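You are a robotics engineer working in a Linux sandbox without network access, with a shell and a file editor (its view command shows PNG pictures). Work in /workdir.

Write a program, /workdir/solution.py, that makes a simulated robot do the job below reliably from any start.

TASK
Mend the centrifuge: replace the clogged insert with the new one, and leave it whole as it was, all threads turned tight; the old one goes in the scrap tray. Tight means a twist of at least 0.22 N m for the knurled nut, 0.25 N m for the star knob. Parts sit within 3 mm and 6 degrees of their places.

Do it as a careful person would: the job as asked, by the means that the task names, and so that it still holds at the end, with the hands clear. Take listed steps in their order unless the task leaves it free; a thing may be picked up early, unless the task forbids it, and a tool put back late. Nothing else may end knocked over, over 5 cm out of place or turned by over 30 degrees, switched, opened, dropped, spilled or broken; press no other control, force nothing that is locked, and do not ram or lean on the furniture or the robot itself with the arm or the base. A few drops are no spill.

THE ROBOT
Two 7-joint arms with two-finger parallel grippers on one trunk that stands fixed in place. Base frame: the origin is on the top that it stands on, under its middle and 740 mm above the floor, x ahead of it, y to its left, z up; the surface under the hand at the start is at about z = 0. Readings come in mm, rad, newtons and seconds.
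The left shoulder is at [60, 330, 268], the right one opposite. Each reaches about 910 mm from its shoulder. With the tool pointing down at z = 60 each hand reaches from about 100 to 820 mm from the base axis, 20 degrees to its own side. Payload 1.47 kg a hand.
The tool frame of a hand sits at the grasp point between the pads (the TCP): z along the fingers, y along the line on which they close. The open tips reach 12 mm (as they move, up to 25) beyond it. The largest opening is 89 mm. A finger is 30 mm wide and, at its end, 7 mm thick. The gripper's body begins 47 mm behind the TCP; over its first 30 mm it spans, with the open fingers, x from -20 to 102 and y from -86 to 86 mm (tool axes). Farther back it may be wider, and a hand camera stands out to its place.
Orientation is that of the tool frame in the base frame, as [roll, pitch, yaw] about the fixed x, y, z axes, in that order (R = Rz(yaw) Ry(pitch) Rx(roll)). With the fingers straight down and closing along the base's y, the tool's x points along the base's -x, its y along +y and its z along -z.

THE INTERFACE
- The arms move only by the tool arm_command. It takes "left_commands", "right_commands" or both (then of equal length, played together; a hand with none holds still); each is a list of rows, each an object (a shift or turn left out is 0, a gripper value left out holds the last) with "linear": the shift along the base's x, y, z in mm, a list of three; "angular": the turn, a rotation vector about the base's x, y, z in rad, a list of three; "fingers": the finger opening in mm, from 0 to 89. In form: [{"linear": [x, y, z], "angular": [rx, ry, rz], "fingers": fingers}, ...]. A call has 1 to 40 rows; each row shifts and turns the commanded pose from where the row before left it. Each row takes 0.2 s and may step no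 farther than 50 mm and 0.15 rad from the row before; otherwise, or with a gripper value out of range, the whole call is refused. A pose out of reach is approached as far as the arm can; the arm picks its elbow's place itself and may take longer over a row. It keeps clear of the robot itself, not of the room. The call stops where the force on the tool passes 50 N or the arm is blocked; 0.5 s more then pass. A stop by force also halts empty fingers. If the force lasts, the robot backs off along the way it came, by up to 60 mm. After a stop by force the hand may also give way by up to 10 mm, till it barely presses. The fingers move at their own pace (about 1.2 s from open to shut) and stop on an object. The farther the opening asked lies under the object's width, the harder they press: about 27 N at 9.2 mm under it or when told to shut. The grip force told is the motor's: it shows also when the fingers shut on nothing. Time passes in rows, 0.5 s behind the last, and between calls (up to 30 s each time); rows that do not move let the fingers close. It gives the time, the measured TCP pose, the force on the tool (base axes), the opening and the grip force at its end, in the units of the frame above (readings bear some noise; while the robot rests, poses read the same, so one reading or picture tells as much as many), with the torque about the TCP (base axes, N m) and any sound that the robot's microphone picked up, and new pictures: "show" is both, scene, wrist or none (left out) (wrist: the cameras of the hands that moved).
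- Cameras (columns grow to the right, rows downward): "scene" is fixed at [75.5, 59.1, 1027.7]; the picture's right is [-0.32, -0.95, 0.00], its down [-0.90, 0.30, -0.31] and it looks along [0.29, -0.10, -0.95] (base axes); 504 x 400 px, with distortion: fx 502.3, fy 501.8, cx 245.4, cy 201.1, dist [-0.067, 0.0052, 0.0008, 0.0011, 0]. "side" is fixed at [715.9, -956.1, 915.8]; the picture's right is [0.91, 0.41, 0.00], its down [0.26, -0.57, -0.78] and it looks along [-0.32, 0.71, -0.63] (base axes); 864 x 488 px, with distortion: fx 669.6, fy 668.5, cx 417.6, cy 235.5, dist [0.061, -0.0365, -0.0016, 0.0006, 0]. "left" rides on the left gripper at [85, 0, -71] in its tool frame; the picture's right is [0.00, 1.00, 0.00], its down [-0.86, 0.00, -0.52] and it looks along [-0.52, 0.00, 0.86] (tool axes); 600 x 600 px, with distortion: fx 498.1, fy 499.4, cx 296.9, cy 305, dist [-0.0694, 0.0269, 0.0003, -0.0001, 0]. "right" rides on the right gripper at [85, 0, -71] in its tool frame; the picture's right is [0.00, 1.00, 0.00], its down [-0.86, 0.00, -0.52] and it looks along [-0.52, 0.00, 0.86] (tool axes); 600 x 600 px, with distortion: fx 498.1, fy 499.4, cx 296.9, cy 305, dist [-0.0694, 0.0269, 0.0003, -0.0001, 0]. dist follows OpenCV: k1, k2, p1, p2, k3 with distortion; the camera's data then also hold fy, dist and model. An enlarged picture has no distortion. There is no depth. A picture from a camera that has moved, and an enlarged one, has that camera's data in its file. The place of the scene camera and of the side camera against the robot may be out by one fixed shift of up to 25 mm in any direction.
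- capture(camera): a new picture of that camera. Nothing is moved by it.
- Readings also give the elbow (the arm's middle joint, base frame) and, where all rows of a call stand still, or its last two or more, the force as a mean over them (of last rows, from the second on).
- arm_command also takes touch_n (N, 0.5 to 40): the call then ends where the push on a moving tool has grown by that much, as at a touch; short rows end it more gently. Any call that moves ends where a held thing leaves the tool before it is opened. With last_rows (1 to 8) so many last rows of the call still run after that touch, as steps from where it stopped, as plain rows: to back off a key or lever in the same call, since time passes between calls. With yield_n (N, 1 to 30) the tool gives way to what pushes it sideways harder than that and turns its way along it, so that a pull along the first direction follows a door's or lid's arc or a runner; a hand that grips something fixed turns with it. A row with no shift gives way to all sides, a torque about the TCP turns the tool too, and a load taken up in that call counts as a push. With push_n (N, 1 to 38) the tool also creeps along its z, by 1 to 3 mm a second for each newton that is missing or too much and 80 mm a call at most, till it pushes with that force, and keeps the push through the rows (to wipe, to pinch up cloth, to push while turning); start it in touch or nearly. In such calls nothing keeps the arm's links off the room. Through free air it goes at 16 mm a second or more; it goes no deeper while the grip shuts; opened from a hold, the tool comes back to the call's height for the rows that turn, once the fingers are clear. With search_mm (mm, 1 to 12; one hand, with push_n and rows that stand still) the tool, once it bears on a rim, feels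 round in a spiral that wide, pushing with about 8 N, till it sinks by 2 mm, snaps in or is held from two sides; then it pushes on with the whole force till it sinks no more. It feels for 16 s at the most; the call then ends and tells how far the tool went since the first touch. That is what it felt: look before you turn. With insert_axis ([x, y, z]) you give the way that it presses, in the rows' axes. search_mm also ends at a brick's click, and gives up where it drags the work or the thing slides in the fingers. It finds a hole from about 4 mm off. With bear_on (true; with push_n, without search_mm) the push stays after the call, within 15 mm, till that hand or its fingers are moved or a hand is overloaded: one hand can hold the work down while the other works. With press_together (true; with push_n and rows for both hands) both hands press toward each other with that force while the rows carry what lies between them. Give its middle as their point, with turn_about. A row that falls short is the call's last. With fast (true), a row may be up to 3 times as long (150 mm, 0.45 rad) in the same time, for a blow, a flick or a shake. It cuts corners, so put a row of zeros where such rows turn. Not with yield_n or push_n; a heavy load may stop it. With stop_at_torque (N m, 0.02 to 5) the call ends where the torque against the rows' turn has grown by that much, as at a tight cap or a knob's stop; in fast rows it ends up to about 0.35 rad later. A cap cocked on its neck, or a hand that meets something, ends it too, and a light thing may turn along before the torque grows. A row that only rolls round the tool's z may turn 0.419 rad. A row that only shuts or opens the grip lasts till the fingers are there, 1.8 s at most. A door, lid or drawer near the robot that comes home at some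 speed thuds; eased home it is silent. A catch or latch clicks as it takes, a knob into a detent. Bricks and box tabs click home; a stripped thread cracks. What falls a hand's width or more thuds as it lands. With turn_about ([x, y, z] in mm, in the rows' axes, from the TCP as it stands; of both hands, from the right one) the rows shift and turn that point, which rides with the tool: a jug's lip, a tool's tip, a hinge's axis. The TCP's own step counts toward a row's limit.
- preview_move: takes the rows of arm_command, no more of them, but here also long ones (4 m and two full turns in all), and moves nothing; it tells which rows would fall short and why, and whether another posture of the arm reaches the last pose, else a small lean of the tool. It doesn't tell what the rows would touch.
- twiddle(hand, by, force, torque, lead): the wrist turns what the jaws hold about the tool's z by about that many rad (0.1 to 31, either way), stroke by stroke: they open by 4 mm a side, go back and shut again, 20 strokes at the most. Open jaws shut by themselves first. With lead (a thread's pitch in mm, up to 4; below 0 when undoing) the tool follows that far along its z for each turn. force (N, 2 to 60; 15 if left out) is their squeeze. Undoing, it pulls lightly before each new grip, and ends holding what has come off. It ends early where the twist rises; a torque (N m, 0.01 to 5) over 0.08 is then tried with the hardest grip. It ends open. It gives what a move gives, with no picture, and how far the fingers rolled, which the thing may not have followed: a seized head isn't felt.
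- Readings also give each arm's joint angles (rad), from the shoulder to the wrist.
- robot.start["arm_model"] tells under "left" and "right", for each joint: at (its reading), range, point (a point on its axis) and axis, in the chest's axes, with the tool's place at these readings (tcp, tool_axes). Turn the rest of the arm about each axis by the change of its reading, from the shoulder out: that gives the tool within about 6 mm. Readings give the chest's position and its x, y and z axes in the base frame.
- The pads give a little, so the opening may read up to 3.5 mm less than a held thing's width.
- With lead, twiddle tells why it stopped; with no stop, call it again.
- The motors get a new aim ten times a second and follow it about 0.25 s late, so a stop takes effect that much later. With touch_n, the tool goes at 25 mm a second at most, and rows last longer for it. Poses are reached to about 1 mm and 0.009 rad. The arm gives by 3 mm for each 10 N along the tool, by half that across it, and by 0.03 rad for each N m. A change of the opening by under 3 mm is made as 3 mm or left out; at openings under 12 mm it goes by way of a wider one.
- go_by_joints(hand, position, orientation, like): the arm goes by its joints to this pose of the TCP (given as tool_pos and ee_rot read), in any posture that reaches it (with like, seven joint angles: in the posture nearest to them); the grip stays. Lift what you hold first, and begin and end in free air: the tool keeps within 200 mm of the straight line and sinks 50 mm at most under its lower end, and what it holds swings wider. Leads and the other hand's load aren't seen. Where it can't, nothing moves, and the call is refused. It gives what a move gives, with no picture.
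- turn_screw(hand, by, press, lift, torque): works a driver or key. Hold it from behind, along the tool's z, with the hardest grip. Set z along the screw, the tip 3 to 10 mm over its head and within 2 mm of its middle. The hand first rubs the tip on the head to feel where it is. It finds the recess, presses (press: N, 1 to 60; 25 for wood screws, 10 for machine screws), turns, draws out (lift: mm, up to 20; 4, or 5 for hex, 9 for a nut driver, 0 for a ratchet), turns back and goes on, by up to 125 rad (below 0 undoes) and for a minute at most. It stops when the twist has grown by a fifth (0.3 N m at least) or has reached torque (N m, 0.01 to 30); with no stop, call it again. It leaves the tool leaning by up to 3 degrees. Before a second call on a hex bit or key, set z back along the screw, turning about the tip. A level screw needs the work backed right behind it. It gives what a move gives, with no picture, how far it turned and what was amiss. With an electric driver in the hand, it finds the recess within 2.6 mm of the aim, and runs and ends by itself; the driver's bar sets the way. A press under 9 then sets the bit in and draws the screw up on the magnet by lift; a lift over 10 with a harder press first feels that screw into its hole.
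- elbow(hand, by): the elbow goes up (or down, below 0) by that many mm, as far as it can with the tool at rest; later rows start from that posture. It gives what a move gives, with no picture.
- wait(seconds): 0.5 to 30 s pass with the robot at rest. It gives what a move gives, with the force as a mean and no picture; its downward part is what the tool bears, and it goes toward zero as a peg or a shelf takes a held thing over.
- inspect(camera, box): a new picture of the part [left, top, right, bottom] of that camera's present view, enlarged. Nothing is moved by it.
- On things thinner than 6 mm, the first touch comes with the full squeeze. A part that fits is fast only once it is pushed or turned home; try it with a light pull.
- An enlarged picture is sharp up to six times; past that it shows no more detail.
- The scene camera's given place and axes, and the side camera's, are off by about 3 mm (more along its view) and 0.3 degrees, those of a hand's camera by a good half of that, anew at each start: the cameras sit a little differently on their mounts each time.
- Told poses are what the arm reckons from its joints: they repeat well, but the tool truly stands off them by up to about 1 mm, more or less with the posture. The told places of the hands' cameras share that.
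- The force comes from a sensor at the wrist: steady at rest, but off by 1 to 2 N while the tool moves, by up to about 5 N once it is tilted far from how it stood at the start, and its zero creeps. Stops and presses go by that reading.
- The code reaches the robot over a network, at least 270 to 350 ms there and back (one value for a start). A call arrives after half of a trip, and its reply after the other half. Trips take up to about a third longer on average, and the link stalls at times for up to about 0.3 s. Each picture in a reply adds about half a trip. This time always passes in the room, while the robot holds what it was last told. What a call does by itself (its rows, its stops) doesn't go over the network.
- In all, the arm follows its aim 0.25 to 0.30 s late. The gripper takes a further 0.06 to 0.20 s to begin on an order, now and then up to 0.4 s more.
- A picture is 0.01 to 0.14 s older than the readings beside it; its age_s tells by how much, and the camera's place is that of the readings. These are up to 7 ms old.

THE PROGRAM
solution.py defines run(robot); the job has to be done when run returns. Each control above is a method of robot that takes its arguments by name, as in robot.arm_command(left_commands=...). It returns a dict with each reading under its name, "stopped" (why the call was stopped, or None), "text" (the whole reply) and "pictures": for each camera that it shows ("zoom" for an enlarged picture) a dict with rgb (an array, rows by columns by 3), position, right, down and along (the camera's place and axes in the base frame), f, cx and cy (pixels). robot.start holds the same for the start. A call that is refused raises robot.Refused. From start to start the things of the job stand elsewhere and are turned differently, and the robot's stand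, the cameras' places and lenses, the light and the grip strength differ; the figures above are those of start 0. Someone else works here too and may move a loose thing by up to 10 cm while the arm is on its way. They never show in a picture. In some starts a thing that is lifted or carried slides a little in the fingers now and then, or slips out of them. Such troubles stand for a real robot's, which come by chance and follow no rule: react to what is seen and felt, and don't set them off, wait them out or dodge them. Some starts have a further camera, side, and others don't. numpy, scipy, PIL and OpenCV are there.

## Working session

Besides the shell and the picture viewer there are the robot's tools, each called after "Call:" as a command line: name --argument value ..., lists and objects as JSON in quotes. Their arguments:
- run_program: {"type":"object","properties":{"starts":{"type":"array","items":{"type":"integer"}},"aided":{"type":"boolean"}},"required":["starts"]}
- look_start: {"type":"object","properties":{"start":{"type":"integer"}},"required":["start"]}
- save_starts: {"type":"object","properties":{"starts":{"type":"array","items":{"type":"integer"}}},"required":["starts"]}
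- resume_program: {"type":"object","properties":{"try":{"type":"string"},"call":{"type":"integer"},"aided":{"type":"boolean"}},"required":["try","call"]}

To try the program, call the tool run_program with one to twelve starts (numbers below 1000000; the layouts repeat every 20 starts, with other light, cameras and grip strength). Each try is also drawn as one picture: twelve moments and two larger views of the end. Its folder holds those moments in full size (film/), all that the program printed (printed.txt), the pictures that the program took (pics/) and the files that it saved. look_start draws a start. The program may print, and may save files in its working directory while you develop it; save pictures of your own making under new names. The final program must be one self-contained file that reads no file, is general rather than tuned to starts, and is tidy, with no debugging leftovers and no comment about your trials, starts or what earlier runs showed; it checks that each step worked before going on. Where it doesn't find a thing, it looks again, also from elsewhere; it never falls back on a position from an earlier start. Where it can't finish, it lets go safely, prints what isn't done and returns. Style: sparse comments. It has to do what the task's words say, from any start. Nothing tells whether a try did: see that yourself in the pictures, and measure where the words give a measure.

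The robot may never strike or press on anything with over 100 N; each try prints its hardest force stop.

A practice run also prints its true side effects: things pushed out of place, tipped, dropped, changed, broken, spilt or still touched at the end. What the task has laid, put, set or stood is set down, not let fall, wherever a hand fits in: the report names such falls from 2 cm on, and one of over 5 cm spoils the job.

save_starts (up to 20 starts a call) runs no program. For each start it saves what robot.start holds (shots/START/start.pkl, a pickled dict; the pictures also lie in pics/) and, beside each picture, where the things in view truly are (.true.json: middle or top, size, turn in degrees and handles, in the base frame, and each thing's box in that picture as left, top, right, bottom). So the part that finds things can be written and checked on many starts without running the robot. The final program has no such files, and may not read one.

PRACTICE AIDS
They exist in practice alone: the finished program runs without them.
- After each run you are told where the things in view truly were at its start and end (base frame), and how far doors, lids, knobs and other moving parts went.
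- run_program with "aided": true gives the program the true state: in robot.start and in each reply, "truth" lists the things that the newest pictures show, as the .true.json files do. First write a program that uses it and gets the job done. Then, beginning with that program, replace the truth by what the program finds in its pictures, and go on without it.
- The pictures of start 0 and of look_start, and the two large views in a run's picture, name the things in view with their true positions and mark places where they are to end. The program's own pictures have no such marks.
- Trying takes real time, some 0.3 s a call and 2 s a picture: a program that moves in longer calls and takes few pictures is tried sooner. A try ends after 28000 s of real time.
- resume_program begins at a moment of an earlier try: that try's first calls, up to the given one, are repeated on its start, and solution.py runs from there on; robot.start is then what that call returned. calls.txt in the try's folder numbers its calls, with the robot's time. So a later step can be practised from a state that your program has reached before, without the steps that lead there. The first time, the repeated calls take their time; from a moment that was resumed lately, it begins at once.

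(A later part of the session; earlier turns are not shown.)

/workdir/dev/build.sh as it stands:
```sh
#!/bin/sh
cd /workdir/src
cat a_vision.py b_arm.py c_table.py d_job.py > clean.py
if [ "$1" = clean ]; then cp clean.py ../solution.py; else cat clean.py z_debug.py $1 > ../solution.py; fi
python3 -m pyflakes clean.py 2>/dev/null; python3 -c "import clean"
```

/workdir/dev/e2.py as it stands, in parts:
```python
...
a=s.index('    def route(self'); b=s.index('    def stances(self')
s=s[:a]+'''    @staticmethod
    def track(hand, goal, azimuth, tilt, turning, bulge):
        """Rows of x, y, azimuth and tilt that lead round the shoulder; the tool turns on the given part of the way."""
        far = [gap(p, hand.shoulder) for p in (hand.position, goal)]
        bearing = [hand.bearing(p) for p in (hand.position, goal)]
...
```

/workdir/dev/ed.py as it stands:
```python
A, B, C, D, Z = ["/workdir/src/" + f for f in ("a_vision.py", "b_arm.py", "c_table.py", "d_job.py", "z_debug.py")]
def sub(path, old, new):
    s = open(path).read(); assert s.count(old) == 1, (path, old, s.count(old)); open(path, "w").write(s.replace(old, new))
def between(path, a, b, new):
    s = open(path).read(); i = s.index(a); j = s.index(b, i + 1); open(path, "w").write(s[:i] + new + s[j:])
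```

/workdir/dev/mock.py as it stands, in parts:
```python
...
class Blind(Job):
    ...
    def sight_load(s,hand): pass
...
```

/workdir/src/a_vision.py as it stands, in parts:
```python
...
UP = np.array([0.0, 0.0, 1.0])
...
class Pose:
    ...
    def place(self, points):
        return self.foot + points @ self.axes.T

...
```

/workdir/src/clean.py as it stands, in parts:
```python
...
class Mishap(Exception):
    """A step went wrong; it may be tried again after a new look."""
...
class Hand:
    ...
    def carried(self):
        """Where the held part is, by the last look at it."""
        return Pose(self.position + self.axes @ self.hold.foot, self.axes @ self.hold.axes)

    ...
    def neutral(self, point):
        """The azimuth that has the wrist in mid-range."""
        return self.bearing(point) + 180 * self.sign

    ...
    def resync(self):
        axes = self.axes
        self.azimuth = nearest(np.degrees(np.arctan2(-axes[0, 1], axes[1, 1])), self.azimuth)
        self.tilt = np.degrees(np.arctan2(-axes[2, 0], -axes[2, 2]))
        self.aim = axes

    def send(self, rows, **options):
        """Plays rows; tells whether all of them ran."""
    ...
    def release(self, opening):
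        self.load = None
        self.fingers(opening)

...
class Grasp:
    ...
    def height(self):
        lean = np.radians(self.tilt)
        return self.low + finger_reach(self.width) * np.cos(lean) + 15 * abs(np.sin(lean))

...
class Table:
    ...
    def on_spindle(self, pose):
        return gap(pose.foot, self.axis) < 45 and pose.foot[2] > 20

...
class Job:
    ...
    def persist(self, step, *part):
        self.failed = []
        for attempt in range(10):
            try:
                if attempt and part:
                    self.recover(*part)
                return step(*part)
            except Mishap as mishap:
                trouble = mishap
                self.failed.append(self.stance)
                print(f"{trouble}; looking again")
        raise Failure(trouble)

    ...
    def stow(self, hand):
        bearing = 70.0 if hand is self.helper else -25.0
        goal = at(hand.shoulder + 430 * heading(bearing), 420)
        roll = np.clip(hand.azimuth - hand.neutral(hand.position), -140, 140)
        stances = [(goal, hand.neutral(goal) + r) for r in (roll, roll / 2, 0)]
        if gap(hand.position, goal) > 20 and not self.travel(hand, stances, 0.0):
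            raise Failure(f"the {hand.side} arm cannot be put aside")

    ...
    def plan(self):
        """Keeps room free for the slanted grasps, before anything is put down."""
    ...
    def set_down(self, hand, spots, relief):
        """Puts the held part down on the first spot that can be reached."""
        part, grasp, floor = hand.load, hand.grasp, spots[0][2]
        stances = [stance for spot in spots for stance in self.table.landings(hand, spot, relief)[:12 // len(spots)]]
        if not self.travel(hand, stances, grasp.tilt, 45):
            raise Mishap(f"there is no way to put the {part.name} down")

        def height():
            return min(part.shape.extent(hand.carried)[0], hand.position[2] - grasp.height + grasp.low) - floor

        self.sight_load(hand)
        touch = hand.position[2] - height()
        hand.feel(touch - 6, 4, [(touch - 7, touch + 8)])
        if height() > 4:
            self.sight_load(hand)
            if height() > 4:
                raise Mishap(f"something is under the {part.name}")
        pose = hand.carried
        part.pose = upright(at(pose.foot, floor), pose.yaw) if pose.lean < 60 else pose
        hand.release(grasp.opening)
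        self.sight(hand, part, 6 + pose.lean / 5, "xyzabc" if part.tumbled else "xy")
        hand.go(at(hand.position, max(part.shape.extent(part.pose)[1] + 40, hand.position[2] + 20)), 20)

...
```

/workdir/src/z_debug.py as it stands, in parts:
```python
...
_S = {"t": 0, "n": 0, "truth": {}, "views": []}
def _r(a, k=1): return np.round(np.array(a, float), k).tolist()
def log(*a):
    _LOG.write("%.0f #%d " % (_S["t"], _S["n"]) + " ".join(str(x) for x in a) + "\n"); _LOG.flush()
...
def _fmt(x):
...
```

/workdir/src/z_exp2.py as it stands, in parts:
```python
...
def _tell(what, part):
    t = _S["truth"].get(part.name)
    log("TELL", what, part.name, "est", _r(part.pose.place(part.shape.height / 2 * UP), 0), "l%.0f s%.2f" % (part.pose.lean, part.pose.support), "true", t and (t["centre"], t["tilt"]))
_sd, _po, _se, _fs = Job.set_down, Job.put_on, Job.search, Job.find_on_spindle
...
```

```bash
cd /workdir/runs; for r in 024_start5 024_start8; do echo == $r; awk '/DROP star/{f=1} /DONE star|FAILED star/{f=0} f' $r/log.txt | grep -v "attempt\|travel\|preview\|elbow\|fallen\|follow<go\|rest<" | cut -c1-210 | head -90; done
```

```text
== 024_start5
358 #213 DROP star knob off 11.5 z 208
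358 #213 ! stand DROP
358 #213 ! park DROP
358 #213 PRINT DROP; looking again
358 #213 > recover star knob
359 #214   r send<fingers<back_off 1 [378.6, 59.0, 236.9] q7 -147 F [-0.5, -0.6, -0.2] Tz 0.0 w 71.6 0.2  
361 #215   r send<feel<back_off 2 [378.3, 58.4, 262.2] q7 -148 F [-0.2, -0.5, -0.3] Tz 0.0 w 71.6 0.0  
361 #215 > search star knob
376 #223 < find_on_spindle star knob = P([383.92, 54.61, 185.03] y22 l8 s0.20)
376 #223 TELL spindle star knob est [385.0, 55.0, 196.0] l8 s0.20 true ([464.0, 253.0, 11.0], 180)
401 #236 < examine star knob [464.0, 253.4, 11.0] = P([464.71, 254.93, 21.43] y-173 l177 s0.86)
401 #236 TELL found star knob est [465.0, 255.0, 10.0] l177 s0.86 true ([464.0, 253.0, 11.0], 180)
410 #240 < find_tray = None
410 #240 > park star knob
410 #240 > set_free star knob G(42 3.4 t0)
410 #240 > shift star knob G(42 3.4 t0)
410 #240 > pick_up right star knob G(42 1.0 t-25) 8
420 #243   r send<feel<pick_up 2 [462.3, 255.7, 66.8] q7 75 F [-0.5, -0.1, 0.8] Tz 0.03 w 70.9 0.0  
420 #244    sight KNOB P([465.2, 253.97, 21.51] y-173 l179 s0.65) d [0.48, -0.96, 0.08]
420 #244       truth star knob err [1.1, 1.0, -0.5]
422 #245   r send<settle<pick_up 2 [462.5, 253.2, 67.2] q7 75 F [-0.4, -0.1, 0.5] Tz 0.04 w 70.9 0.1  
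424 #246   r send<feel<pick_up 2 [462.0, 253.7, 30.5] q7 77 F [-0.8, -0.2, 0.4] Tz 0.02 w 70.9 0.1  
427 #247   r send<fingers<close_on 1 [461.9, 253.5, 30.4] q7 77 F [-0.7, -0.2, 0.7] Tz 0.03 w 42.8 27.3  
429 #249    sight_load KNOB P([464.4, 254.17, 63.49] y-173 l179 s0.77) d [-0.59, -0.31, 0.08]
429 #249       truth star knob err [0.3, 0.3, -0.5]
429 #249 < pick_up = True
429 #249 > stand right G(42 3.4 t0)
429 #249 > set_down right
444 #253    sight_load KNOB P([454.04, -126.65, 134.92] y-32 l110 s0.86) d [2.04, -0.8, 1.31]
444 #253       truth star knob err [2.7, -0.3, 0.2]
451 #254   r send<feel<set_down 15 [446.1, -121.8, 35.3] q7 -35 F [-1.2, 0.6, 1.8] Tz 0.08 w 42.8 27.3 stopped in row 12 (right hand): the force on the tool changed by as much as was asked; the 
453 #255   r send<fingers<release 1 [446.1, -122.0, 35.3] q7 -35 F [-0.9, 0.0, 1.3] Tz 0.08 w 69.9 0.2  
453 #256    sight KNOB P([440.24, -121.25, 30.74] y29 l108 s0.31) d [-14.21, 5.1, -0.29]
453 #256       truth star knob err [-36.0, 27.0, 16.3]
453 #256 ! set_down the star knob is not where it was
453 #256 ! stand the star knob is not where it was
453 #256 ! shift the star knob is not where it was
453 #256 ! set_free the star knob is not where it was
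453 #256 ! park the star knob is not where it was
453 #256 PRINT the star knob is not where it was; looking again
453 #256 > recover star knob
456 #257   r send<fingers<back_off 1 [446.1, -122.0, 35.3] q7 -35 F [-1.2, 0.2, 1.0] Tz 0.08 w 69.9 0.0  
458 #258   r send<feel<back_off 2 [445.2, -121.3, 59.9] q7 -39 F [-1.1, 0.0, 1.2] Tz 0.09 w 69.9 0.1  
458 #258 > search star knob
480 #271 < examine star knob [485.5, -151.2, 11.0] = P([486.82, -152.57, 21.59] y-163 l177 s0.75)
480 #271 TELL found star knob est [486.0, -152.0, 11.0] l177 s0.75 true ([485.0, -154.0, 11.0], 180)
489 #275 < find_tray = P([276.87, -175.04, 0.0] y27 l0 s0.96)
489 #275 > park star knob
489 #275 > set_free star knob G(42 3.4 t0)
489 #275 > shift star knob G(42 3.4 t0)
489 #275 > pick_up right star knob G(42 1.0 t45) 8
497 #278   r send<feel<pick_up 1 [485.5, -158.4, 67.3] q7 42 F [-0.5, 0.5, 0.5] Tz -0.04 w 69.9 0.1  
497 #279    sight KNOB P([485.02, -153.06, 22.54] y-163 l179 s0.82) d [-1.8, -0.49, 0.95]
497 #279       truth star knob err [0.1, 1.1, 0.5]
500 #280   r send<settle<pick_up 2 [483.8, -158.9, 67.5] q7 42 F [-0.8, 0.4, 0.6] Tz -0.06 w 69.9 0.1  
502 #281   r send<feel<pick_up 2 [483.9, -159.0, 29.8] q7 35 F [-0.4, 0.6, 0.7] Tz -0.03 w 69.9 0.0  
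505 #282   r send<fingers<close_on 1 [483.0, -158.7, 30.1] q7 35 F [-0.3, 0.5, 0.6] Tz -0.01 w 42.4 27.3  
507 #284    sight_load KNOB P([485.41, -152.81, 64.53] y-162 l179 s0.68) d [-0.21, 0.85, -0.01]
507 #284       truth star knob err [0.4, 1.3, 0.5]
507 #284 < pick_up = True
507 #284 > stand right G(42 3.4 t0)
507 #284 > set_down right
514 #287    sight_load KNOB P([452.55, -125.57, 111.78] y-122 l90 s0.80) d [1.35, -0.66, 2.16]
514 #287       truth star knob err [0.8, 0.5, 0.7]
520 #288   r send<feel<set_down 15 [444.5, -121.0, 39.7] q7 145 F [-1.2, 0.2, 1.5] Tz 0.12 w 42.4 26.9 stopped in row 6 (right hand): the force on the tool changed by as much as was asked; the  
520 #289    sight_load KNOB P([445.48, -120.79, 34.02] y-132 l66 s0.43) d [-7.0, 4.7, -1.23]
520 #289       truth star knob err [2.9, -0.3, 14.5]
520 #289 ! set_down the star knob has swung in the fingers
520 #289 ! stand the star knob has swung in the fingers
520 #289 ! shift the star knob has swung in the fingers
520 #289 ! set_free the star knob has swung in the fingers
520 #289 ! park the star knob has swung in the fingers
520 #289 PRINT the star knob has swung in the fingers; looking again
520 #289 > recover star knob
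524 #290   r send<feel<back_off 2 [444.9, -121.0, 64.8] q7 140 F [-1.1, -0.4, 0.6] Tz 0.12 w 42.4 27.3  
532 #295 < find_tray = None
532 #295 > park star knob
532 #295 > stand right G(42 3.4 t0)
532 #295 > set_down right
540 #298    sight_load KNOB P([447.2, -118.36, 63.5] y-153 l90 s0.62) d [-1.12, 2.44, -4.32]
540 #298       truth star knob err [3.2, -4.1, 7.5]
544 #299   r send<feel<set_down 12 [448.7, -122.9, 43.0] q7 134 F [-0.3, -0.4, 0.8] Tz 0.05 w 42.4 27.1 stopped in row 3 (right hand): the force on the tool changed by as much as was asked; the  
544 #300    sight_load KNOB P([446.47, -118.18, 31.72] y-153 l90 s0.64) d [-0.93, 0.47, -1.48]
544 #300       truth star knob err [2.5, -4.0, 5.7]
544 #300 ! set_down something is under the star knob
544 #300 ! stand something is under the star knob
544 #300 ! park something is under the star knob
544 #300 PRINT something is under the star knob; looking again
544 #300 > recover star knob
548 #301   r send<feel<back_off 2 [448.6, -122.6, 67.1] q7 130 F [-0.4, -0.4, -0.3] Tz 0.03 w 42.4 27.6  
== 024_start8
388 #226 DROP star knob off 5.5 z 190
388 #226 ! stand DROP
388 #226 ! park DROP
388 #226 PRINT DROP; looking again
388 #226 > recover star knob
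390 #227   r send<fingers<back_off 1 [371.9, -96.1, 218.0] q7 -99 F [-0.1, 0.0, -0.2] Tz 0.0 w 71.6 0.0  ['heard: thud']
392 #228   r send<feel<back_off 2 [371.5, -96.0, 244.2] q7 -99 F [0.1, -0.1, -0.3] Tz 0.01 w 71.6 0.1  
392 #228 > search star knob
406 #236 < find_on_spindle star knob = P([373.39, -102.07, 185.89] y30 l37 s0.21)
406 #236 TELL spindle star knob est [380.0, -102.0, 195.0] l37 s0.21 true ([354.0, 189.0, 11.0], 180)
430 #248 < examine star knob [353.9, 185.7, 11.0] = P([354.28, 189.23, 22.25] y-155 l179 s0.87)
430 #248 TELL found star knob est [354.0, 189.0, 11.0] l179 s0.87 true ([354.0, 189.0, 11.0], 180)
440 #252 < find_tray = None
440 #252 > park star knob
440 #252 > set_free star knob G(42 3.4 t0)
440 #252 > shift star knob G(42 3.4 t0)
440 #252 > pick_up right star knob G(42 1.0 t-45) 8
449 #255   r send<feel<pick_up 1 [348.4, 187.1, 67.7] q7 123 F [-1.7, -0.1, 0.6] Tz -0.06 w 70.8 0.0  
449 #256    sight KNOB P([354.1, 189.47, 19.4] y-154 l176 s0.92) d [-0.18, 0.25, -2.85]
449 #256       truth star knob err [0.8, 0.0, -2.6]
451 #257   r send<settle<pick_up 2 [349.5, 186.1, 67.9] q7 123 F [-1.6, -0.2, 0.6] Tz -0.04 w 70.8 0.1  
454 #258   r send<feel<pick_up 2 [350.2, 185.6, 29.3] q7 129 F [-1.5, -0.2, 0.7] Tz -0.05 w 70.8 0.1  
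456 #259   r send<fingers<close_on 1 [350.1, 185.6, 29.6] q7 129 F [-1.5, -0.1, 0.9] Tz -0.04 w 42.4 27.1  
458 #261    sight_load KNOB P([354.37, 188.69, 61.51] y-154 l176 s0.91) d [0.87, -0.88, 0.01]
458 #261       truth star knob err [1.1, 0.2, -2.5]
458 #261 < pick_up = True
458 #261 > stand right G(42 3.4 t0)
458 #261 > set_down right
465 #263 ! set_down the star knob slipped out of the fingers
465 #263 ! stand the star knob slipped out of the fingers
465 #263 ! shift the star knob slipped out of the fingers
465 #263 ! set_free the star knob slipped out of the fingers
465 #263 ! park the star knob slipped out of the fingers
465 #263 PRINT the star knob slipped out of the fingers; looking again
465 #263 > recover star knob
467 #264   r send<fingers<back_off 1 [352.8, 157.5, 71.7] q7 -34 F [0.0, 0.0, 0.0] Tz 0.01 w 70.3 0.0  
469 #265   r send<feel<back_off 2 [353.2, 157.9, 96.8] q7 -35 F [-0.1, 0.2, 0.2] Tz 0.01 w 70.3 0.1  
469 #265 > search star knob
483 #271   r send<feel<unwind 2 [335.1, 123.4, 449.9] q7 4 F [-0.8, -0.2, 0.0] Tz -0.04 w 88.8 0.0  
488 #272   JOINTS None [ 55. -10.   3.  91.   1.  99.  -1.]
497 #280 < examine star knob [359.8, 119.8, 11.0] = P([359.05, 120.26, 22.33] y-142 l179 s0.88)
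497 #280 TELL found star knob est [359.0, 120.0, 11.0] l179 s0.88 true ([358.0, 119.0, 11.0], 180)
506 #284 < find_tray = None
506 #284 > park star knob
506 #284 > set_free star knob G(42 3.4 t0)
506 #284 > shift star knob G(42 3.4 t0)
506 #284 > pick_up right star knob G(42 1.0 t45) 8
516 #287   r send<feel<pick_up 2 [354.1, 122.8, 68.4] q7 -49 F [-1.0, 0.4, 1.2] Tz 0.01 w 69.9 0.1  
516 #288    sight KNOB P([358.59, 120.14, 22.58] y-142 l179 s0.75) d [-0.46, -0.12, 0.25]
516 #288       truth star knob err [0.8, 1.1, 0.6]
518 #289   r send<settle<pick_up 2 [353.0, 122.5, 68.4] q7 -49 F [-0.9, 0.4, 1.1] Tz 0.0 w 69.9 0.0  
521 #290   r send<feel<pick_up 2 [352.9, 121.6, 29.1] q7 -45 F [-1.1, 0.3, 1.2] Tz 0.02 w 69.9 0.0  
523 #291   r send<fingers<close_on 1 [352.9, 121.7, 29.4] q7 -45 F [-1.1, 0.4, 1.7] Tz 0.0 w 42.8 27.4  
525 #293    sight_load KNOB P([358.17, 120.8, 62.84] y-127 l172 s0.80) d [-0.72, 0.36, -1.24]
525 #293       truth star knob err [-2.3, 1.4, -1.0]
525 #293 ! pick_up the star knob has swung in the fingers
525 #293 ! shift the star knob has swung in the fingers
525 #293 ! set_free the star knob has swung in the fingers
525 #293 ! park the star knob has swung in the fingers
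525 #293 PRINT the star knob has swung in the fingers; looking again
525 #293 > recover star knob
530 #294   r send<feel<back_off 2 [353.2, 122.1, 96.1] q7 -52 F [-0.7, 0.4, 0.6] Tz -0.01 w 42.8 26.8  
539 #298 < find_tray = None
539 #298 > park star knob
539 #298 > stand right G(42 3.4 t0)
539 #298 > set_down right
549 #301    sight_load KNOB P([377.26, -276.8, 90.91] y40 l90 s0.83) d [1.57, -0.54, 1.54]
549 #301       truth star knob err [1.4, -1.2, 4.0]
554 #302   r send<feel<set_down 13 [372.5, -271.0, 34.4] q7 145 F [-0.3, 0.8, 1.3] Tz 0.0 w 42.8 27.4 stopped in row 6 (right hand): the force on the tool changed by as much as was asked; the  
554 #303    sight_load KNOB P([378.05, -277.29, 30.14] y40 l90 s0.83) d [-0.12, 0.3, 0.33]
554 #303       truth star knob err [2.1, -0.7, 4.2]
554 #303 ! set_down something is under the star knob
554 #303 ! stand something is under the star knob
554 #303 ! park something is under the star knob
554 #303 PRINT something is under the star knob; looking again
554 #303 > recover star knob
557 #304   r send<feel<back_off 2 [371.4, -270.9, 59.1] q7 139 F [-0.4, 0.5, 0.5] Tz 0.0 w 42.8 27.1  
566 #310 < find_tray = None
566 #310 > park star knob
566 #310 > stand right G(42 3.4 t0)
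566 #310 > set_down right
573 #313    sight_load KNOB P([376.95, -277.49, 91.36] y40 l90 s0.85) d [0.63, -0.42, -0.02]
573 #313       truth star knob err [2.0, -0.9, 4.3]
578 #314   r send<feel<set_down 13 [371.7, -271.2, 34.4] q7 145 F [-0.3, 0.8, 1.0] Tz 0.0 w 42.4 27.9 stopped in row 6 (right hand): the force on the tool changed by as much as was asked; the  
578 #315    sight_load KNOB P([377.2, -277.68, 30.23] y41 l90 s0.86) d [-0.66, 0.2, 0.16]
578 #315       truth star knob err [1.4, -1.0, 4.2]
578 #315 ! set_down something is under the star knob
578 #315 ! stand something is under the star knob
578 #315 ! park something is under the star knob
578 #315 PRINT something is under the star knob; looking again
```

```bash
cd /workdir/dev; cat > /tmp/x.py <<'EOF'
from ed import *
sub(D,'''        if height() > 4:
            self.sight_load(hand)
            if height() > 4:''','''        if height() > 4:
            self.sight_load(hand)
            if height() > (4 if hand.carried.lean < 20 else 12):''')
sub(D,'for attempt in range(10):','for attempt in range(14):')
EOF
PYTHONPATH=. python3 /tmp/x.py; cat > ../src/z_exp3.py <<'EOF'


_S["cap_t"] = 1850
_print = print
def print(*a):
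    if a[0] == "t": _print(*a)
    log("PRINT", *a)
def _tell(what, part):
    t = _S["truth"].get(part.name)
    log("TELL", what, part.name, "est", _r(part.pose.place(part.shape.height / 2 * UP), 0), "l%.0f s%.2f" % (part.pose.lean, part.pose.support), "true", t and (t["centre"], t["tilt"]))
_todo = []
_follow = Hand.follow
def _follow2(self, poses, fingers=None, step=45.0):
    part = self.load
    if part and part in _todo and len(poses) > 3:
        _todo.remove(part)
        rows = self.rows(poses, step); k = int(_S["rng"].integers(0, len(rows)))
        rows = (rows + [{}] * 3)[:k + 3]; rows[k] = dict(rows[k], fingers=min(self.grasp.width + 25, 89))
        self.send(rows)
        part.pose = self.carried; self.load = None
        self.azimuth = self.neutral(self.position) + self.wrist; self.resync()
        log("DROP", part.name, _fmt(part.pose))
        raise Mishap("DROP")
    _follow(self, poses, fingers, step)
Hand.follow = _follow2
_sd, _se, _fs = Job.set_down, Job.search, Job.find_on_spindle
def _set_down(self, hand, spots, relief):
    part = hand.load
    _sd(self, hand, spots, relief); _tell("put", part)
def _search(self, part):
    _se(self, part); _tell("found", part)
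def _find(self, part):
    out = _fs(self, part); _tell("spindle", replace(part, pose=out)); return out
Job.set_down, Job.search, Job.find_on_spindle = _set_down, _search, _find
def _exp(self):
    self.stow(self.helper); self.persist(self.survey); self.plan()
    rng = _S["rng"] = np.random.default_rng(int(abs(self.table.axis).sum() * 1000))
    _todo.extend([self.stack[k] for k in rng.choice(6, 3, replace=False)] + [self.old, self.new])
    for verb, step, part in self.steps[:8]:
        try: self.persist(step, part); log("DONE", part.name)
        except Failure as e:
            log("FAILED", part.name, e)
            if self.hand.load: self.hand.release(89)
            if self.helper.load: self.helper.release(89)
            if self.table.on_spindle(part.pose): return
Job.run = _exp
EOF
./build.sh; time python3 mock.py 2>&1 | tail -22; ./build.sh z_exp3.py
```

```text
take off  star knob       2.5 | 1.6 1.9 1.9 1.6 1.5 1.9 2.1 2.9 3.0 2.2 1.9 2.3 1.9 10.4 1.6 2.9 1.9 3.8 1.6 1.6
take off  outer cover     2.0 | 1.9 1.9 1.9 1.9 1.9 1.9 2.5 1.9 1.9 1.9 1.9 1.9 2.2 1.9 2.0 1.9 2.3 2.0 2.2 1.9
take off  thrust collar   1.8 | 1.7 1.9 1.7 1.7 1.9 1.9 1.8 1.8 1.8 1.7 1.9 1.8 1.7 1.7 1.8 1.7 1.9 2.8 1.7 1.7
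take off  knurled nut     2.4 | 3.9 1.8 1.7 1.5 1.7 2.9 3.3 1.7 2.9 1.7 1.7 3.9 3.1 3.3 1.7 1.7 1.7 1.7 2.9 2.9
take off  rotor cover     2.1 | 2.9 1.4 1.5 1.4 1.4 1.5 5.8 1.3 2.7 3.7 1.3 1.4 1.3 2.3 1.4 2.9 3.1 1.4 1.9 1.4
take off  separator cone  2.1 | 1.7 1.9 2.1 1.4 2.1 1.4 1.6 1.1 1.1 1.6 1.7 1.9 1.3 1.4 5.1 2.2 2.2 3.5 5.6 1.7
scrap     clogged insert  2.1 | 3.8 1.3 2.4 1.2 1.4 3.6 1.3 1.3 1.4 3.0 2.8 1.3 3.4 1.3 2.1 1.4 1.4 1.8 3.6 1.4
fit       new insert      3.2 | 1.3 1.4 8.8 4.2 2.5 1.5 1.1 4.5 2.1 1.8 1.7 9.3 2.3 1.8 1.5 1.6 1.5 6.3 6.1 1.6
fit       separator cone  2.2 | 2.3 1.8 1.7 1.4 1.7 1.4 1.6 1.1 1.1 1.1 1.7 1.8 1.3 1.4 5.0 2.1 1.7 3.3 7.7 1.7
fit       rotor cover     2.1 | 2.9 2.2 1.5 1.4 1.4 1.5 3.4 1.3 2.7 3.8 1.3 1.4 1.3 2.4 2.1 2.9 3.1 1.3 2.0 1.4
fit       knurled nut     1.9 | 3.3 1.7 1.9 2.4 1.8 1.8 2.1 1.9 2.2 1.7 1.7 1.9 2.0 1.7 1.6 1.7 1.7 2.1 1.7 1.7
fit       thrust collar   1.7 | 1.7 1.9 1.7 1.7 1.9 1.9 1.7 1.8 1.7 1.5 1.9 1.8 1.7 1.7 1.8 1.7 1.9 1.7 1.7 1.7
fit       outer cover     2.0 | 1.9 1.9 1.9 1.9 1.9 1.9 2.6 1.9 1.9 1.9 1.9 1.9 2.3 1.9 2.6 1.8 1.9 2.0 2.3 1.9
fit       star knob       1.9 | 2.0 2.0 2.0 1.7 1.6 2.0 1.8 1.6 1.6 2.0 1.5 1.7 1.7 2.0 1.8 1.6 1.6 3.6 1.6 1.6
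sum 29.9 time 475 cpu 5 [0, 1, 2, 3, 4, 5, 6, 7, 8, 9, 10, 11, 12, 13, 14, 15, 16, 17, 18, 19]
real	0m56.355s
user	1m38.096s
sys	0m3.030s
```

Call:
run_program --starts '[0,1,2,3,5,6,7,9,11,13,16,19]' --aided true

```text
start 0: the program ran to its end; ended at 790 s after 414 calls; force stops 0; side effects: none; picture: runs/025_start0/film.png
truly, at the start (base frame, mm): new insert middle [356.0, 94.0, 27.0], turned 122.0 degrees; outer cover middle [370.0, -50.0, 99.0], turned -90.0 degrees; star knob middle [370.0, -50.0, 180.0], turned -90.0 degrees; scrap tray top [283.0, -279.0, 4.0], turned -51.0 degrees; leaflet middle [618.0, 104.0, 133.0], turned -73.0 degrees; scrap tray middle [283.0, -279.0, 15.0], turned -51.0 degrees
truly, at the end (base frame, mm): new insert middle [356.0, 94.0, 27.0], turned 122.0 degrees; outer cover middle [377.0, -65.0, 127.0], turned -108.0 degrees; star knob middle [175.0, 75.0, 11.0], turned 74.0 degrees; scrap tray top [283.0, -279.0, 4.0], turned -51.0 degrees
t 789.5

start 1: the program ran to its end; ended at 950 s after 595 calls; force stops 0; side effects: none; picture: runs/025_start1/film.png
truly, at the start (base frame, mm): new insert middle [207.0, 212.0, 27.0], turned -10.0 degrees; outer cover middle [370.0, 50.0, 99.0], turned -90.0 degrees; star knob middle [370.0, 50.0, 180.0], turned -90.0 degrees; scrap tray top [391.0, -257.0, 4.0], turned -90.0 degrees; leaflet middle [562.0, 333.0, 133.0], turned -81.0 degrees; scrap tray middle [391.0, -257.0, 15.0], turned -90.0 degrees
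truly, at the end (base frame, mm): new insert middle [370.0, 50.0, 67.0], turned 79.0 degrees; separator cone middle [201.0, 0.0, 11.0], turned -73.0 degrees; thrust collar middle [264.0, 76.0, 6.0], turned -83.0 degrees; outer cover middle [752.0, 4.0, 71.0], turned -105.0 degrees; star knob middle [223.0, -100.0, 11.0], turned 7.0 degrees; clogged insert middle [399.0, -257.0, 31.0], turned -128.0 degrees; scrap tray top [391.0, -257.0, 4.0], turned -90.0 degrees; leaflet middle [562.0, 333.0, 133.0], turned -81.0 degrees; scrap tray middle [391.0, -257.0, 15.0], turned -90.0 degrees
t 949.9

start 2: the program ran to its end; ended at 1007 s after 517 calls; force stops 0; side effects: none; picture: runs/025_start2/film.png
truly, at the start (base frame, mm): new insert middle [216.0, 128.0, 27.0], turned -12.0 degrees; outer cover middle [320.0, 100.0, 99.0], turned -90.0 degrees; star knob middle [320.0, 100.0, 180.0], turned -90.0 degrees; scrap tray top [166.0, -114.0, 4.0], turned -94.0 degrees
truly, at the end (base frame, mm): new insert middle [216.0, 128.0, 27.0], turned -12.0 degrees; rotor cover middle [320.0, 100.0, 80.0], turned -90.0 degrees; thrust collar middle [320.0, 100.0, 141.0], turned -83.0 degrees; outer cover middle [398.0, -149.0, 71.0], turned -118.0 degrees; knurled nut middle [320.0, 100.0, 128.0], turned -90.0 degrees; star knob middle [676.0, 109.0, 11.0], turned -55.0 degrees; scrap tray top [166.0, -114.0, 4.0], turned -94.0 degrees; scrap tray middle [166.0, -114.0, 15.0], turned -94.0 degrees; leaflet middle [529.0, 418.0, 133.0], turned -86.0 degrees
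t 1006.0

start 3: the program ran to its end; ended at 1279 s after 670 calls; force stops 0; side effects: none; picture: runs/025_start3/film.png
truly, at the start (base frame, mm): new insert middle [325.0, 173.0, 27.0], turned -113.0 degrees; outer cover middle [220.0, 100.0, 99.0], turned -90.0 degrees; star knob middle [220.0, 100.0, 180.0], turned -90.0 degrees; scrap tray top [170.0, -140.0, 4.0], turned -105.0 degrees; leaflet middle [504.0, 252.0, 133.0], turned -93.0 degrees; scrap tray middle [170.0, -140.0, 15.0], turned -105.0 degrees
truly, at the end (base frame, mm): new insert middle [402.0, 15.0, 32.0], turned 75.0 degrees; separator cone middle [249.0, 250.0, 11.0], turned -178.0 degrees; rotor cover middle [525.0, -174.0, 42.0], turned -108.0 degrees; thrust collar middle [375.0, -51.0, 6.0], turned -148.0 degrees; outer cover middle [330.0, -360.0, 71.0], turned 133.0 degrees; knurled nut middle [398.0, -185.0, 7.0], turned 100.0 degrees; star knob middle [500.0, -99.0, 11.0], turned 148.0 degrees; clogged insert middle [168.0, -140.0, 31.0], turned 101.0 degrees; scrap tray top [168.0, -141.0, 4.0], turned -105.0 degrees; leaflet middle [504.0, 252.0, 133.0], turned -93.0 degrees
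t 1278.0

start 5: the program ran to its end; ended at 1639 s after 850 calls; force stops 0; side effects: none; picture: runs/025_start5/film.png
truly, at the start (base frame, mm): new insert middle [344.0, 223.0, 27.0], turned -112.0 degrees; outer cover middle [370.0, 50.0, 99.0], turned -90.0 degrees; star knob middle [370.0, 50.0, 180.0], turned -90.0 degrees; scrap tray top [275.0, -177.0, 4.0], turned -63.0 degrees
truly, at the end (base frame, mm): new insert middle [371.0, 50.0, 67.0], turned 133.0 degrees; separator cone middle [525.0, -225.0, 11.0], turned -128.0 degrees; rotor cover middle [747.0, -225.0, 37.0], turned -129.0 degrees; thrust collar middle [225.0, 43.0, 6.0], turned -84.0 degrees; outer cover middle [575.0, -26.0, 71.0], turned -110.0 degrees; star knob middle [449.0, -144.0, 11.0], turned -30.0 degrees; clogged insert middle [393.0, -150.0, 40.0], turned -88.0 degrees; scrap tray top [275.0, -177.0, 4.0], turned -63.0 degrees; scrap tray middle [275.0, -177.0, 15.0], turned -63.0 degrees; leaflet middle [656.0, 334.0, 133.0], turned -92.0 degrees
t 1639.3

start 6: the program ran to its end; ended at 1762 s after 900 calls; force stops 0; side effects: none; picture: runs/025_start6/film.png
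truly, at the start (base frame, mm): new insert middle [207.0, 267.0, 27.0], turned -109.0 degrees; outer cover middle [320.0, 100.0, 99.0], turned -90.0 degrees; star knob middle [320.0, 100.0, 180.0], turned -90.0 degrees; scrap tray top [317.0, -233.0, 4.0], turned -109.0 degrees; leaflet middle [582.0, 223.0, 133.0], turned -89.0 degrees; scrap tray middle [317.0, -233.0, 15.0], turned -109.0 degrees
truly, at the end (base frame, mm): new insert middle [320.0, 100.0, 67.0], turned 39.0 degrees; separator cone middle [151.0, 50.0, 11.0], turned -57.0 degrees; thrust collar middle [183.0, 122.0, 6.0], turned -169.0 degrees; outer cover middle [526.0, -144.0, 71.0], turned -124.0 degrees; knurled nut middle [451.0, -350.0, 7.0], turned -111.0 degrees; star knob middle [400.0, -65.0, 11.0], turned 132.0 degrees; clogged insert middle [319.0, -236.0, 31.0], turned -147.0 degrees; scrap tray top [316.0, -236.0, 4.0], turned -109.0 degrees; leaflet middle [582.0, 223.0, 133.0], turned -89.0 degrees; scrap tray middle [316.0, -236.0, 15.0], turned -109.0 degrees
t 1761.4

start 7: the program ran to its end; ended at 1574 s after 770 calls; force stops 0; side effects: none; picture: runs/025_start7/film.png
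truly, at the start (base frame, mm): new insert middle [182.0, 80.0, 27.0], turned -126.0 degrees; outer cover middle [320.0, -50.0, 99.0], turned -90.0 degrees; star knob middle [320.0, -50.0, 180.0], turned -90.0 degrees; scrap tray top [225.0, -388.0, 4.0], turned -114.0 degrees; leaflet middle [531.0, 244.0, 133.0], turned -85.0 degrees
truly, at the end (base frame, mm): new insert middle [320.0, -50.0, 67.0], turned 130.0 degrees; separator cone middle [547.0, -228.0, 11.0], turned -124.0 degrees; thrust collar middle [429.0, -268.0, 6.0], turned -126.0 degrees; outer cover middle [174.0, -99.0, 71.0], turned -149.0 degrees; knurled nut middle [475.0, -159.0, 7.0], turned 31.0 degrees; star knob middle [325.0, -226.0, 11.0], turned -99.0 degrees; clogged insert middle [404.0, -326.0, 32.0], turned -101.0 degrees; scrap tray top [189.0, -459.0, 4.0], turned -122.0 degrees; leaflet middle [531.0, 244.0, 133.0], turned -85.0 degrees
t 1573.8

start 9: the program ran to its end; ended at 1478 s after 725 calls; force stops 0; side effects: none; picture: runs/025_start9/film.png
truly, at the start (base frame, mm): new insert middle [273.0, 214.0, 27.0], turned 60.0 degrees; outer cover middle [370.0, 0.0, 99.0], turned -90.0 degrees; star knob middle [370.0, 0.0, 180.0], turned -90.0 degrees; scrap tray top [314.0, -299.0, 4.0], turned -114.0 degrees
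truly, at the end (base frame, mm): new insert middle [371.0, 0.0, 67.0], turned 0.0 degrees; separator cone middle [431.0, -174.0, 11.0], turned 127.0 degrees; rotor cover middle [475.0, -449.0, 42.0], turned -153.0 degrees; thrust collar middle [225.0, 75.0, 6.0], turned -69.0 degrees; outer cover middle [599.0, -298.0, 48.0], turned 93.0 degrees; knurled nut middle [273.0, -52.0, 7.0], turned 154.0 degrees; star knob middle [546.0, -74.0, 11.0], turned 78.0 degrees; clogged insert middle [315.0, -297.0, 31.0], turned -17.0 degrees; scrap tray top [314.0, -299.0, 4.0], turned -114.0 degrees; scrap tray middle [314.0, -299.0, 15.0], turned -114.0 degrees; leaflet middle [628.0, 268.0, 133.0], turned -96.0 degrees
t 1478.1

start 11: the program ran to its end; ended at 1178 s after 603 calls; force stops 0; side effects: none; picture: runs/025_start11/film.png
truly, at the start (base frame, mm): new insert middle [305.0, 106.0, 27.0], turned 64.0 degrees; outer cover middle [370.0, -100.0, 99.0], turned -90.0 degrees; star knob middle [370.0, -100.0, 180.0], turned -90.0 degrees; scrap tray top [337.0, -378.0, 4.0], turned -67.0 degrees; leaflet middle [593.0, 212.0, 133.0], turned -79.0 degrees; scrap tray middle [337.0, -378.0, 15.0], turned -67.0 degrees
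truly, at the end (base frame, mm): new insert middle [-40.0, 148.0, 27.0], turned -116.0 degrees; separator cone middle [232.0, -121.0, 11.0], turned -126.0 degrees; rotor cover middle [500.0, -500.0, 42.0], turned -147.0 degrees; thrust collar middle [225.0, 0.0, 6.0], turned -62.0 degrees; outer cover middle [791.0, -245.0, 49.0], turned -104.0 degrees; knurled nut middle [501.0, -325.0, 7.0], turned -34.0 degrees; star knob middle [452.0, 149.0, 11.0], turned -112.0 degrees; clogged insert middle [316.0, -342.0, 43.0], turned -120.0 degrees; scrap tray top [336.0, -375.0, 4.0], turned -67.0 degrees
t 1177.2

start 13: the program ran to its end; ended at 1857 s after 903 calls; force stops 0; side effects: none; picture: runs/025_start13/film.png
truly, at the start (base frame, mm): new insert middle [210.0, 218.0, 27.0], turned 162.0 degrees; outer cover middle [270.0, -50.0, 99.0], turned -90.0 degrees; star knob middle [270.0, -50.0, 180.0], turned -90.0 degrees; scrap tray top [288.0, -416.0, 4.0], turned -123.0 degrees; scrap tray middle [288.0, -416.0, 15.0], turned -123.0 degrees; leaflet middle [538.0, 145.0, 133.0], turned -101.0 degrees; rotor liner box middle [560.0, -470.0, 35.0], turned -76.0 degrees
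truly, at the end (base frame, mm): new insert middle [210.0, 218.0, 27.0], turned 162.0 degrees; separator cone middle [428.0, -262.0, 11.0], turned -119.0 degrees; rotor cover middle [397.0, -664.0, 37.0], turned -108.0 degrees; thrust collar middle [299.0, -225.0, 6.0], turned -120.0 degrees; outer cover middle [574.0, -200.0, 71.0], turned 156.0 degrees; knurled nut middle [200.0, 100.0, 7.0], turned 17.0 degrees; star knob middle [449.0, -182.0, 21.0], turned 24.0 degrees; clogged insert middle [270.0, -50.0, 67.0], turned -90.0 degrees; scrap tray top [288.0, -416.0, 4.0], turned -123.0 degrees; scrap tray middle [288.0, -416.0, 15.0], turned -123.0 degrees; rotor liner box middle [569.0, -472.0, 35.0], turned -79.0 degrees; leaflet middle [538.0, 145.0, 133.0], turned -101.0 degrees
t 1855.1

start 16: the program ran to its end; ended at 1852 s after 1023 calls; force stops 0; side effects: spin nut on the floor; spin insert old was dropped, not set down; picture: runs/025_start16/film.png
truly, at the start (base frame, mm): new insert middle [301.0, 309.0, 27.0], turned -17.0 degrees; outer cover middle [370.0, 150.0, 99.0], turned -90.0 degrees; star knob middle [370.0, 150.0, 180.0], turned -90.0 degrees; scrap tray top [216.0, -196.0, 4.0], turned -72.0 degrees; leaflet middle [614.0, 260.0, 133.0], turned -76.0 degrees
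truly, at the end (base frame, mm): new insert middle [179.0, 182.0, 27.0], turned 177.0 degrees; separator cone middle [366.0, -120.0, 11.0], turned -103.0 degrees; rotor cover middle [587.0, -165.0, 42.0], turned -123.0 degrees; thrust collar middle [226.0, 2.0, 6.0], turned 161.0 degrees; outer cover middle [450.0, -325.0, 71.0], turned -146.0 degrees; star knob middle [459.0, -81.0, 11.0], turned 139.0 degrees; clogged insert middle [535.0, -126.0, 32.0], turned -84.0 degrees; scrap tray top [216.0, -196.0, 4.0], turned -72.0 degrees
t 1850.8

start 19: the program ran to its end; ended at 1009 s after 462 calls; force stops 0; side effects: spin insert on the floor; spin insert old was dropped, not set down; picture: runs/025_start19/film.png
truly, at the start (base frame, mm): new insert middle [350.0, 321.0, 27.0], turned -124.0 degrees; outer cover middle [320.0, 100.0, 99.0], turned -90.0 degrees; star knob middle [320.0, 100.0, 180.0], turned -90.0 degrees; scrap tray top [146.0, -156.0, 4.0], turned -103.0 degrees; leaflet middle [576.0, 279.0, 133.0], turned -90.0 degrees; rotor liner box middle [610.0, -320.0, 35.0], turned -76.0 degrees
truly, at the end (base frame, mm): new insert middle [-1195.0, -1438.0, -708.0], turned 41.0 degrees; separator cone middle [175.0, 1.0, 11.0], turned 122.0 degrees; rotor cover middle [575.0, -99.0, 42.0], turned -125.0 degrees; thrust collar middle [451.0, -100.0, 6.0], turned -118.0 degrees; outer cover middle [321.0, -349.0, 71.0], turned -16.0 degrees; knurled nut middle [457.0, -183.0, 7.0], turned 67.0 degrees; star knob middle [175.0, 125.0, 11.0], turned 106.0 degrees; clogged insert middle [226.0, -274.0, 32.0], turned -18.0 degrees; scrap tray top [144.0, -156.0, 4.0], turned -103.0 degrees
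t 1008.3
```

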